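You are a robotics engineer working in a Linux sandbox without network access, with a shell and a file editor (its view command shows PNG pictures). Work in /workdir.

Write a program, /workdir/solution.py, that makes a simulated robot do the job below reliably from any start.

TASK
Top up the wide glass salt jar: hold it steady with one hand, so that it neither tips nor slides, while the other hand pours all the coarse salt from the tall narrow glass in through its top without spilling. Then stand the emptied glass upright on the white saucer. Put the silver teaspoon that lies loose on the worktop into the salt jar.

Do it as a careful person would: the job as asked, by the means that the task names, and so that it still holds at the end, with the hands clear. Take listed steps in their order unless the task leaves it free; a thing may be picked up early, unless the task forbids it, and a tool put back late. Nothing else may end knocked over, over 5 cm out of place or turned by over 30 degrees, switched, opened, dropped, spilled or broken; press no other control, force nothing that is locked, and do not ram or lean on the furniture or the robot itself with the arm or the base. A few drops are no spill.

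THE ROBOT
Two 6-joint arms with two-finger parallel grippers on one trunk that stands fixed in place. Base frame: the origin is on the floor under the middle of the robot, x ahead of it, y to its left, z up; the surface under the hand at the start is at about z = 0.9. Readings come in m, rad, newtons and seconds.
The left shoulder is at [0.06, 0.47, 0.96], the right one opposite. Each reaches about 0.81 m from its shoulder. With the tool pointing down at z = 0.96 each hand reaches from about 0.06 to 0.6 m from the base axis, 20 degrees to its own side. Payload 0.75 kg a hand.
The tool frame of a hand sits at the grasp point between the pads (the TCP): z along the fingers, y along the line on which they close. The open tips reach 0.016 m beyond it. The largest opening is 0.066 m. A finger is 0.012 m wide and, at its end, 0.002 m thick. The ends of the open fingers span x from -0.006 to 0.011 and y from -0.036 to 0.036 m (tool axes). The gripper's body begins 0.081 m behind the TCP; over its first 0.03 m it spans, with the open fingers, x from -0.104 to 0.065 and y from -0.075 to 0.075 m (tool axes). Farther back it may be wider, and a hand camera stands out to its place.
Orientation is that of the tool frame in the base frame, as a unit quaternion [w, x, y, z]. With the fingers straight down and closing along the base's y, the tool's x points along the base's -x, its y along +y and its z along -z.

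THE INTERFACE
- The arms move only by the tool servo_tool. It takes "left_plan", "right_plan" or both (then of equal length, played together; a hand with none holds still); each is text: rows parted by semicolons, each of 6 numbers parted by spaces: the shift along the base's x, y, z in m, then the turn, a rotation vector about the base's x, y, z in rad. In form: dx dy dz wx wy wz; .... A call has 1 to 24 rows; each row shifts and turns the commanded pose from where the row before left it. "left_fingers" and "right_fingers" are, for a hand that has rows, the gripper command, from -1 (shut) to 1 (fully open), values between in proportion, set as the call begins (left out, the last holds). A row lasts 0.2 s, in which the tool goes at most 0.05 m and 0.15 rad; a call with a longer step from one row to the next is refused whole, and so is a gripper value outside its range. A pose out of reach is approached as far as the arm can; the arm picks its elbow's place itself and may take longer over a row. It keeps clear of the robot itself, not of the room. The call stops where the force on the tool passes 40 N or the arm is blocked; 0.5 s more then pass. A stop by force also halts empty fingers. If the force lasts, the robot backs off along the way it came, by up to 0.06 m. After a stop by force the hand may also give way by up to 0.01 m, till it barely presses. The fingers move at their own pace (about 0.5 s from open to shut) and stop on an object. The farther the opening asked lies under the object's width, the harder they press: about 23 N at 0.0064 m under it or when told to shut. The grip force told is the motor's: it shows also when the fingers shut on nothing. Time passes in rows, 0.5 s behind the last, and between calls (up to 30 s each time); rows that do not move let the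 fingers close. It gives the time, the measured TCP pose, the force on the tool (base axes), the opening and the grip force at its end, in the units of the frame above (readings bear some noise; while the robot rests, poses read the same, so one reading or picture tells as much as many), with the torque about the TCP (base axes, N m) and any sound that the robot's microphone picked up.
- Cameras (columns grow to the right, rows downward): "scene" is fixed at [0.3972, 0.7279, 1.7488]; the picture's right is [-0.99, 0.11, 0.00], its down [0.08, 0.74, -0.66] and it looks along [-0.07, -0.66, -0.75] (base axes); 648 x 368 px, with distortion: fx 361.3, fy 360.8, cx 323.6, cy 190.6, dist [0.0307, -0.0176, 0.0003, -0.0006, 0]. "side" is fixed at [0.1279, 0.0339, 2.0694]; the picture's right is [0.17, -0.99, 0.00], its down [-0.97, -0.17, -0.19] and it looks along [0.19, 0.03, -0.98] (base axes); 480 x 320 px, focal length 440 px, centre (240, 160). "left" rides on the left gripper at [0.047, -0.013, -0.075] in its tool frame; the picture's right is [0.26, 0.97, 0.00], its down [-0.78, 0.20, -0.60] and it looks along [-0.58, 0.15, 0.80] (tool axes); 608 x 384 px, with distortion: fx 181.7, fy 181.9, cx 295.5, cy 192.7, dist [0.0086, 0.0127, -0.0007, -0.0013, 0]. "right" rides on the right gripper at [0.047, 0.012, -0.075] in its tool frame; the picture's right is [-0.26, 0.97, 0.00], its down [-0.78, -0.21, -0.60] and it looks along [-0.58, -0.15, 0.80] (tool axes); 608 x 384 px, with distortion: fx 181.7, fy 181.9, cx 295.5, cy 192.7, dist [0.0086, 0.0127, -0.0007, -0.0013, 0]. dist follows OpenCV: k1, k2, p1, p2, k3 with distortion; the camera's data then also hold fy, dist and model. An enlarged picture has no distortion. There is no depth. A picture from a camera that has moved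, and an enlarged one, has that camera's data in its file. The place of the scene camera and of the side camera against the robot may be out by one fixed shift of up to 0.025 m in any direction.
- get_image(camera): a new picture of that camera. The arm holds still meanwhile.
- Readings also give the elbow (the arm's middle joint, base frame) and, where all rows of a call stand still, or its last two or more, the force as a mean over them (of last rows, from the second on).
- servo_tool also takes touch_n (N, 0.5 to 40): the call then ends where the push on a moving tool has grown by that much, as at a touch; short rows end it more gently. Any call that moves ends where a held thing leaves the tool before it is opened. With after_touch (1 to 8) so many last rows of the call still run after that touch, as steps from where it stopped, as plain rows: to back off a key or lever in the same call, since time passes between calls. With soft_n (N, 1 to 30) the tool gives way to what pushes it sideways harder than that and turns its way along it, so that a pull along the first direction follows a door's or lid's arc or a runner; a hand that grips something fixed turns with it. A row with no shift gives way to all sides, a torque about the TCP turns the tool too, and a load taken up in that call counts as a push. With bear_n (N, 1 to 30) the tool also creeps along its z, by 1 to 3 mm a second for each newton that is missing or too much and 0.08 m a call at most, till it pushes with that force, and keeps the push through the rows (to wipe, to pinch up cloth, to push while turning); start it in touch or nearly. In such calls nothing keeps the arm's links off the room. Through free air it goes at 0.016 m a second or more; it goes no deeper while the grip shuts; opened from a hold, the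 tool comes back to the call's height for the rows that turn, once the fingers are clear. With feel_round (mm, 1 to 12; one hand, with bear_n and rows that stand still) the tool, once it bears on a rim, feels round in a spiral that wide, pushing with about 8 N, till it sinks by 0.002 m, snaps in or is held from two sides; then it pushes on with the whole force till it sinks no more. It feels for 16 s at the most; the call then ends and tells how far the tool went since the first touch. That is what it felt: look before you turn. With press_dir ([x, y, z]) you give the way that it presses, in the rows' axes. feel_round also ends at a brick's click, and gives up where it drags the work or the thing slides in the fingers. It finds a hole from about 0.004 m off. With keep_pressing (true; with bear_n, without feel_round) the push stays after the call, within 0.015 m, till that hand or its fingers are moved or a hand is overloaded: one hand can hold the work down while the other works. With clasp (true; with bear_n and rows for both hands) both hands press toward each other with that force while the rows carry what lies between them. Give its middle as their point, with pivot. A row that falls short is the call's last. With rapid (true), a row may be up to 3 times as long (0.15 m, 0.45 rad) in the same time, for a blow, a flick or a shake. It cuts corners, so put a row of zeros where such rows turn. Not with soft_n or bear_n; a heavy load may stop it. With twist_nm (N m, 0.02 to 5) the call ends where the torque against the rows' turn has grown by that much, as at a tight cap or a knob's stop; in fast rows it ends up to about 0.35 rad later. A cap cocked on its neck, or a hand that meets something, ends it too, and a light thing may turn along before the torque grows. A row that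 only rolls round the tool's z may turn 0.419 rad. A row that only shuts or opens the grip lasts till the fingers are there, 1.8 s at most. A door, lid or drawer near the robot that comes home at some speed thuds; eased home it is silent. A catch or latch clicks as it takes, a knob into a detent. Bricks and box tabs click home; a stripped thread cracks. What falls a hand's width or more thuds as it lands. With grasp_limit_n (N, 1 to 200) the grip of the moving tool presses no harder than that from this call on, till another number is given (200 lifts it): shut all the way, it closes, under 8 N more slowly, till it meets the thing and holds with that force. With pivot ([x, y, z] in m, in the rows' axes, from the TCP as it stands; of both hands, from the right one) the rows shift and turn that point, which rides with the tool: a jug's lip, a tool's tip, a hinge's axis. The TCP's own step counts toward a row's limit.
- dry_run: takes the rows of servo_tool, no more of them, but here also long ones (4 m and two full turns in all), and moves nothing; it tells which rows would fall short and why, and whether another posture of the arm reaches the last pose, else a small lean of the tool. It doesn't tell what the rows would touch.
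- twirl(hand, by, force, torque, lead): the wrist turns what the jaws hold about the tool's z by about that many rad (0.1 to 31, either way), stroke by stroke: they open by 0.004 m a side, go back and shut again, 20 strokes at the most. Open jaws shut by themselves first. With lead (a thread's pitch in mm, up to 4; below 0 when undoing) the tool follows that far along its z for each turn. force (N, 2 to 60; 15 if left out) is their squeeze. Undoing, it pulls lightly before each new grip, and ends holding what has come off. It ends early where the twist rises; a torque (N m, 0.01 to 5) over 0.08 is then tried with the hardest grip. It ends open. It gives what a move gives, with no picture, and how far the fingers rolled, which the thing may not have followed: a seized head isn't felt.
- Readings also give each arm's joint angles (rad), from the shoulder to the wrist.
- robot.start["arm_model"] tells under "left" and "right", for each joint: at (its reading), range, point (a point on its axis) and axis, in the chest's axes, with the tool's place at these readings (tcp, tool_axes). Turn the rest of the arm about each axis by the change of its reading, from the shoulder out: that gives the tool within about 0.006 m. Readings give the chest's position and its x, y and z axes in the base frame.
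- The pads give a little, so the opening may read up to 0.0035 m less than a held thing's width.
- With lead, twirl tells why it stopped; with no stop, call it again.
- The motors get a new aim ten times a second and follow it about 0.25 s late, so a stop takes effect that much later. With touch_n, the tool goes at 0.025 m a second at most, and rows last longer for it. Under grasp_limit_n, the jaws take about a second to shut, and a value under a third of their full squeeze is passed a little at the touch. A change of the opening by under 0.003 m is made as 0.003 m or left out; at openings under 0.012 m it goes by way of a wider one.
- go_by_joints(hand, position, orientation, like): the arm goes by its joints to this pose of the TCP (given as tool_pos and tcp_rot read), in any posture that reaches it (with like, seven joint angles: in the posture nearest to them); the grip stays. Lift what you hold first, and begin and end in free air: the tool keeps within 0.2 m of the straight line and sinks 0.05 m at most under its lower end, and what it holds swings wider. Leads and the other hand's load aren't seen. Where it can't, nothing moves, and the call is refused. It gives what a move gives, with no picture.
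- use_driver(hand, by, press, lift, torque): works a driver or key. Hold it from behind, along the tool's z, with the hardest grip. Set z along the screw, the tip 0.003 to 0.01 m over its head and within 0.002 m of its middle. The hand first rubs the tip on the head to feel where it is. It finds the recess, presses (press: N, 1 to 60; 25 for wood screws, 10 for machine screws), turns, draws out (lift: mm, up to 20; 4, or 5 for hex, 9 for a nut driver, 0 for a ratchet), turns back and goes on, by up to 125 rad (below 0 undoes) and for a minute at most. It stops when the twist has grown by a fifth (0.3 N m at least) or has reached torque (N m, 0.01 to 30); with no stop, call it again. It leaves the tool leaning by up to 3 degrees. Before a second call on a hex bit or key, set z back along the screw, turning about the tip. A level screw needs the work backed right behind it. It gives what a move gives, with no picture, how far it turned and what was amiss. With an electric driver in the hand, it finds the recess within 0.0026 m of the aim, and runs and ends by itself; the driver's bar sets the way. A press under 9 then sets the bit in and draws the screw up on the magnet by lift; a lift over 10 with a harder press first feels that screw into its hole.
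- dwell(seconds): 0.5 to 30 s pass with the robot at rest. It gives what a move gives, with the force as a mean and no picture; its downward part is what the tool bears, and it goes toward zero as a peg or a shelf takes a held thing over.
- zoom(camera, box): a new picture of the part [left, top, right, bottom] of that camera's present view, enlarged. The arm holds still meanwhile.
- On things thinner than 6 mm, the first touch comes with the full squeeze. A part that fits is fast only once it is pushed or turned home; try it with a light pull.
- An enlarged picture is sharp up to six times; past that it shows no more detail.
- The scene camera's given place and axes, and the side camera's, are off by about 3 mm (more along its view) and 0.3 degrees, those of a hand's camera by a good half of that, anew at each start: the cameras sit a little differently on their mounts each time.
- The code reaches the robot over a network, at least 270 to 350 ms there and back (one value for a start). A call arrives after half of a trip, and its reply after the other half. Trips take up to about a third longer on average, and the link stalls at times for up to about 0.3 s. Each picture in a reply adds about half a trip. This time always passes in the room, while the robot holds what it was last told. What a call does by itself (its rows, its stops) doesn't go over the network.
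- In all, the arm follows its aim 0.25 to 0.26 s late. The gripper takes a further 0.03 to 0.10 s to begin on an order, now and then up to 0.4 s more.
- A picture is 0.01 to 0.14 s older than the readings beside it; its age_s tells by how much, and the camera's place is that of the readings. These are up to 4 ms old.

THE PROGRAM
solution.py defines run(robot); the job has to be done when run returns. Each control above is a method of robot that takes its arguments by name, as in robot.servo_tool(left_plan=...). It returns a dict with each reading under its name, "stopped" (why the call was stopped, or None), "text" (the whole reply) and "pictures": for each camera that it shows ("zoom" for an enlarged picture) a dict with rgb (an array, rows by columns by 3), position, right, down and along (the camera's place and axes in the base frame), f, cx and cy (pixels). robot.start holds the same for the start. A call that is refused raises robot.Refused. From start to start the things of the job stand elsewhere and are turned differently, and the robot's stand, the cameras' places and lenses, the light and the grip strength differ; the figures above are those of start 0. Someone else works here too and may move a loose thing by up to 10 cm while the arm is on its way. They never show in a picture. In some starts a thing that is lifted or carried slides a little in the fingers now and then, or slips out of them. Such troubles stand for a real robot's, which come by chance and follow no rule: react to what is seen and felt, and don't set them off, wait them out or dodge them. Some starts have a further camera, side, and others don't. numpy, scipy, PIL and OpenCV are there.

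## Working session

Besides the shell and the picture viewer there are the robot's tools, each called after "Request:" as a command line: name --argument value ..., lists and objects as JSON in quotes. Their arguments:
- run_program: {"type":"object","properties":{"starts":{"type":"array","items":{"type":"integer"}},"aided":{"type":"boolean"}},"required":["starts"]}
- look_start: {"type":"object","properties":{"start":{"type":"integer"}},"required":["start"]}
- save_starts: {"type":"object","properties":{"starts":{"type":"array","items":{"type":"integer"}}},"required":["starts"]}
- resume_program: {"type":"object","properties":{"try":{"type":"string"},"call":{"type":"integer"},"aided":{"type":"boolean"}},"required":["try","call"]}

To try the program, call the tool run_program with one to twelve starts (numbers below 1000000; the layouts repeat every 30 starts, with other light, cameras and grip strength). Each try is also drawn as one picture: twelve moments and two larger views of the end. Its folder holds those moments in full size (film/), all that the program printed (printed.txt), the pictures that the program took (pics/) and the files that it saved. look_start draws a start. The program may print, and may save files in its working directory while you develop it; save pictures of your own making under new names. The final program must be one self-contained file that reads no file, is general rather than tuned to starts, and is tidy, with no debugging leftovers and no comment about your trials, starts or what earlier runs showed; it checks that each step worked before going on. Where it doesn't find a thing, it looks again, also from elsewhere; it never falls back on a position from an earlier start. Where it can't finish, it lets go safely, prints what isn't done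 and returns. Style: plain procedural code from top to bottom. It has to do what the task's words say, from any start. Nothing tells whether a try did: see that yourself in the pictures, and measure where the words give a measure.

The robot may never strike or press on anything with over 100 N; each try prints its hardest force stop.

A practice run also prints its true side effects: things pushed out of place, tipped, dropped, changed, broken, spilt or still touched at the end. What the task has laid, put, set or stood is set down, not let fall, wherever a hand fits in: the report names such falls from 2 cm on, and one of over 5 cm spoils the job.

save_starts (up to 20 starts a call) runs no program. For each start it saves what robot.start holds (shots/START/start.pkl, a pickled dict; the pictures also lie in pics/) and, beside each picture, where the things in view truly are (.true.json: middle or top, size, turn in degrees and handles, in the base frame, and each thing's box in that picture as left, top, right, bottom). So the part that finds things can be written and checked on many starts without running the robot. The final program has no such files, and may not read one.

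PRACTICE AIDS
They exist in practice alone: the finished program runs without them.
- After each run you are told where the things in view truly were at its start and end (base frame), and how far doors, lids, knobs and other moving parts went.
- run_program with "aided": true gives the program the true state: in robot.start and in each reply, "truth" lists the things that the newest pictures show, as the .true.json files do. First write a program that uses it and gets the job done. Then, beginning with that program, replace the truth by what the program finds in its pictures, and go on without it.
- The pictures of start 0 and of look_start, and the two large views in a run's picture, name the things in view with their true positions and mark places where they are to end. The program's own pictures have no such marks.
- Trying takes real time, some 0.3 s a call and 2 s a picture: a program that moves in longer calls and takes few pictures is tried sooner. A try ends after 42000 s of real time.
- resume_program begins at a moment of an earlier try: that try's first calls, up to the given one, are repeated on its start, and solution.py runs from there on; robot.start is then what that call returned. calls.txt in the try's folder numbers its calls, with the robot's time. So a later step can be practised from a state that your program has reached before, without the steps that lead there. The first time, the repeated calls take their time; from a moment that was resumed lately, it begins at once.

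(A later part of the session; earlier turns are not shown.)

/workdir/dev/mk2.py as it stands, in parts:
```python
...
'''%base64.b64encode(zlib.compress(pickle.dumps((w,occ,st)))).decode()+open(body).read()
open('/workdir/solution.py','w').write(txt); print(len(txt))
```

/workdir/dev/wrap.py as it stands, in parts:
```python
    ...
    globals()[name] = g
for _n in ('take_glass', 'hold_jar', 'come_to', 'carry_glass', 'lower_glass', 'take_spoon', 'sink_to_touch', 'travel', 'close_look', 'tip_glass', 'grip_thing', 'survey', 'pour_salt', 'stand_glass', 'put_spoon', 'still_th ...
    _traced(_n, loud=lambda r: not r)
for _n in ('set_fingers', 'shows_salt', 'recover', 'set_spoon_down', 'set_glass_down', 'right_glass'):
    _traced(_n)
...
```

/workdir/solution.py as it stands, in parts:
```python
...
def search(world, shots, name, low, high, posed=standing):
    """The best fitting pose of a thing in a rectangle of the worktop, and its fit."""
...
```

View /workdir/v/fin_c.png

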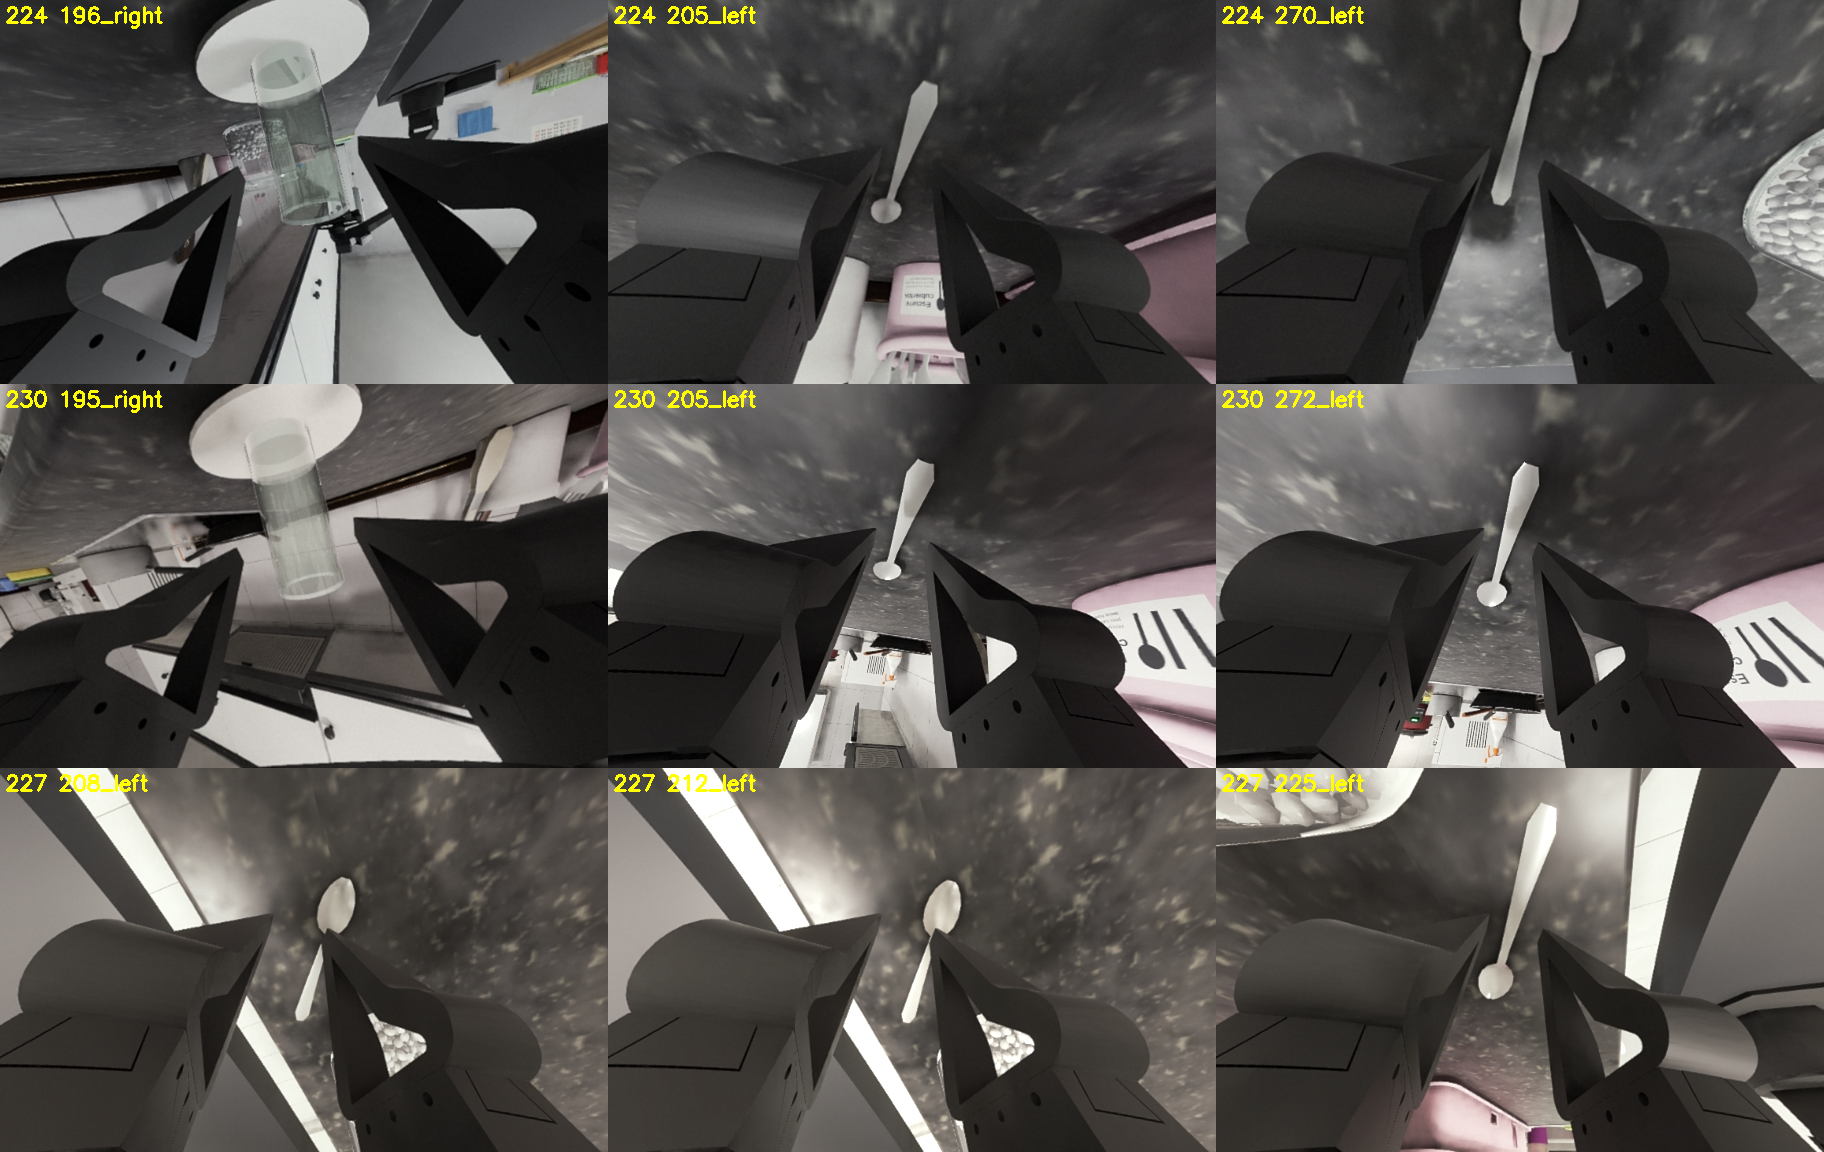

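View /workdir/v/fin_d.png

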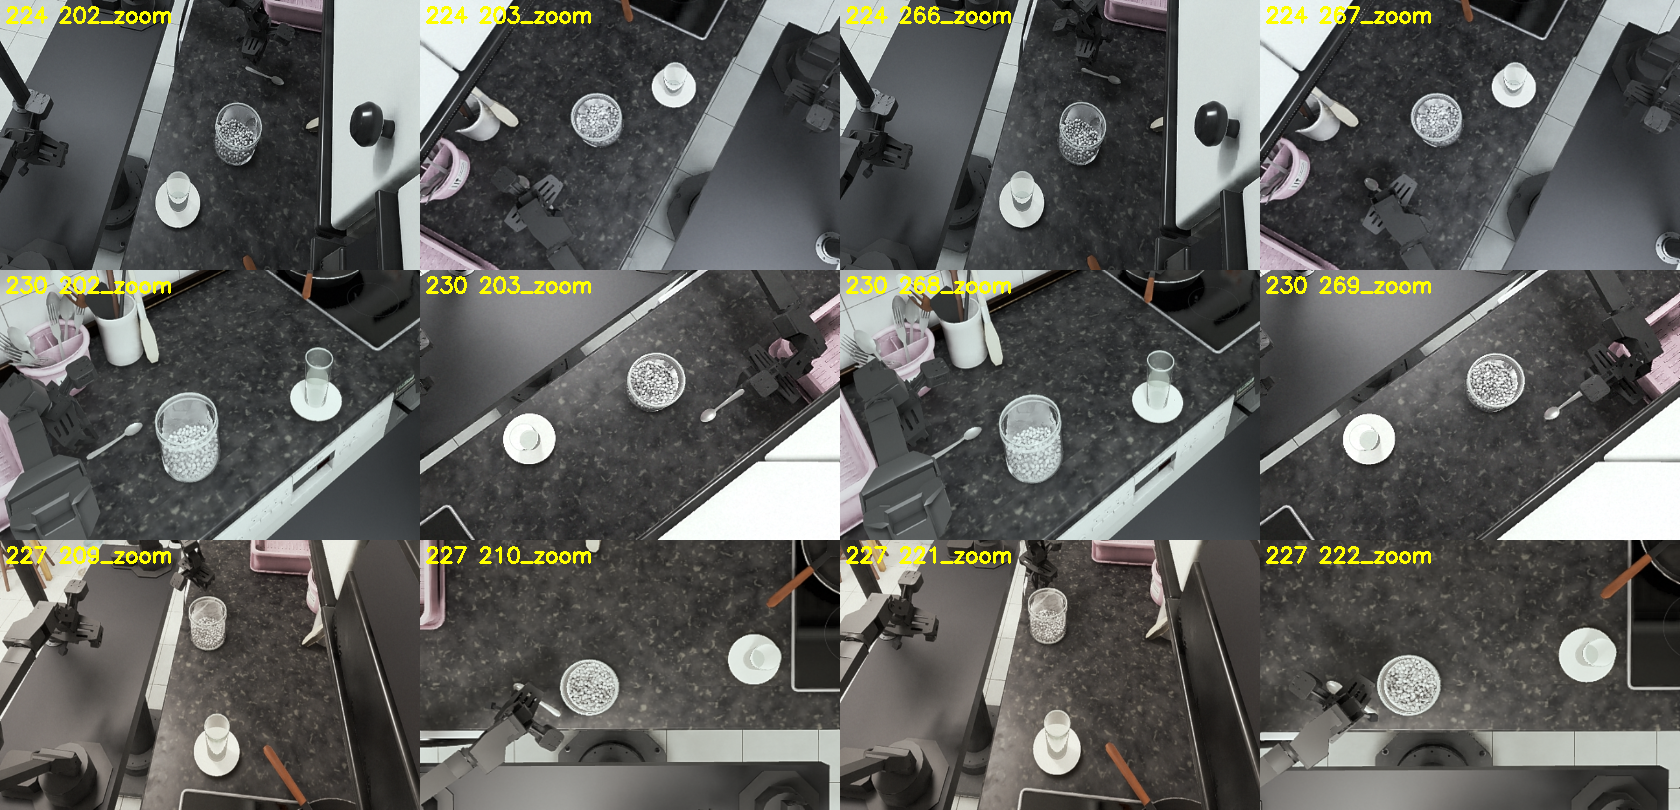

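```bash
cd /workdir && python3 - <<'E'
import re
s=open('solution.py').read()
for n in ("grip_thing","holds","sink_to_touch","let_go","set_fingers"):
    m=re.search(r"^def %s\(.*?(?=^\S)"%n,s[s.index("def %s("%n):]+"\nX",re.S|re.M)
    i=s.index("def %s("%n); j=s.index("\n\n\n",i); print(s[i:j]+"\n")
E
grep -n "GRIP_WIDTH\|^WIDTH\|SPOON_OPENING =" solution.py; cmp solution.py runs/046_start224/solution.py && echo same; cat dev/wrap.py | head -70
```

```text
def grip_thing(robot, world, hand, name):
    """Shut the fingers on the glass or the spoon, which that brings midway between them."""
    set_fingers(robot, world, hand, 0)
    place, axes = world["things"][name]
    across = np.cross(UP, np.cross(tool_pose(world, hand)[1][:, 1], UP))
    world["holding"][hand] = name
    note_grip(world, hand, (place + across * (across @ (tool_pose(world, hand)[0] - place)), axes))
    if not holds(world, hand, name):
        return False
    del world["things"][name]
    return True

def holds(world, hand, name):
    return world["holding"][hand] == name and GRIPPED[name][0] < world["opening"][hand] < GRIPPED[name][1]

def sink_to_touch(robot, world, hand, pose, gap, step=0.002):
    """Sink toward a pose, the last `gap` in small steps, till the hand touches down; False if it doesn't.

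    It has touched when it stalls with more push than the joints' friction takes up; it then eases off.
    """
    if not go_straight(robot, world, hand, raised(pose, gap), 0.15):
        return False
    heights = [tool_pose(world, hand)[0][2]]
    while len(heights) < 30 and heights[-1] > pose[0][2] - 0.02 and shift_aim(robot, world, hand, -step):
        heights.append(tool_pose(world, hand)[0][2])
        if len(heights) > 2 and heights[-3] - heights[-1] < 0.6 * step and world["push"][hand] > TOUCH:
            return shift_aim(robot, world, hand, 1.7 * step)
    return False

def let_go(robot, world, hand):
    """Open the fingers and draw the hand straight back."""
    name = world["holding"][hand]
    if name:
        set_fingers(robot, world, hand, {"glass": OPEN, "jar": RIM_OPENING, "spoon": 0.024}[name])
    world["holding"][hand], world["load"][hand] = None, NO_LOAD
    if hand in world["way out"]:
        go_straight(robot, world, hand, world["way out"].pop(hand), 0.3)

def set_fingers(robot, world, hand, opening, force=200):
    options = {hand + "_fingers": float(np.clip(2 * opening / OPEN - 1, -1, 1)), "grasp_limit_n": force}
    play_rows(robot, world, hand, np.zeros((1, 6)), **options)
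    return world["opening"][hand]

886:SPOON_OPENING = 0.03
same


# ================= dev wrapper
import pickle, time, traceback
LOG = []
WORLD = []
NO_SIDE = False
_new_world = new_world
def new_world(start):
    if NO_SIDE: start = {**start, 'pictures': {k: v for k, v in start['pictures'].items() if k != 'side'}}
    w = _new_world(start); WORLD.append(w); return w
def _snapshot():
    if not WORLD: return {}
    w = WORLD[0]
    return {k: (dict(w[k]) if isinstance(w[k], dict) else w[k]) for k in ('calibration', 'aim', 'things', 'sag', 'load', 'grip', 'holding') if k in w}
def mark(*a):
    LOG.append(('mark', {'text': ' '.join(str(x) for x in a)}, {}, _snapshot()))
class Proxy:
    def __init__(self, robot):
        self.robot = robot; self.start = robot.start; self.Refused = robot.Refused
        LOG.append(('start', {}, robot.start, {}))
    def __getattr__(self, name):
        def call(**k):
            r = getattr(self.robot, name)(**k)
            LOG.append((name, k, r, _snapshot()))
            if r.get('stopped') or 'out of reach' in r.get('text', ''): print('  [%d] STOP %s %s' % (len(LOG) - 1, r.get('stopped'), r['text'][:100].replace('\n', ' ')))
            return r
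        return call
def _traced(name, show=lambda a, r: r, loud=lambda r: False):
    f = globals()[name]
    def g(*a, **k):
        r = f(*a, **k)
        if name != 'follow' or not r: mark(name, *[x for x in a if isinstance(x, str)], '->', show(a, r))
        if loud(r): print('  [%d] %s' % (len(LOG) - 1, LOG[-1][1]['text']))
        return r
    globals()[name] = g
for _n in ('take_glass', 'hold_jar', 'come_to', 'carry_glass', 'lower_glass', 'take_spoon', 'sink_to_touch', 'travel', 'close_look', 'tip_glass', 'grip_thing', 'survey', 'pour_salt', 'stand_glass', 'put_spoon', 'still_there', 'follow'):
    _traced(_n, loud=lambda r: not r)
for _n in ('set_fingers', 'shows_salt', 'recover', 'set_spoon_down', 'set_glass_down', 'right_glass'):
    _traced(_n)
_traced('search', lambda a, r: '%s %s %.2f' % (np.round(r[0][0], 4), np.round(r[0][1][:, 2], 2), r[1]))
_traced('best_of', lambda a, r: '%s %.2f' % (np.round(r[0] * 1000).astype(int), r[1]))
_traced('plan_grasp', lambda a, r: r and '%.1f h%.0f pitch %.0f' % (r['cost'], heading_of(r['axes']) / DEG, np.arcsin(-r['grip'][1][2, 2]) / DEG), lambda r: r is None)
_traced('plan_hold', lambda a, r: r and '%.1f' % r['cost'], lambda r: r is None)
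_traced('plan_pour', lambda a, r: r and str(np.round(r[0] / [DEG, 1, DEG, 0.001])), lambda r: r is None)
_traced('plan_spoon', lambda a, r: r is not None, lambda r: r is None)
_run = run
def run(robot):
    try:
        _run(Proxy(robot))
    except Exception:
        traceback.print_exc()
    mark('end')
    pickle.dump(LOG, open('log.pkl', 'wb'))
_traced('plan_righting', lambda a, r: r and '%.1f' % r['cost'], lambda r: True)
_traced('stirred', loud=lambda r: True)
```

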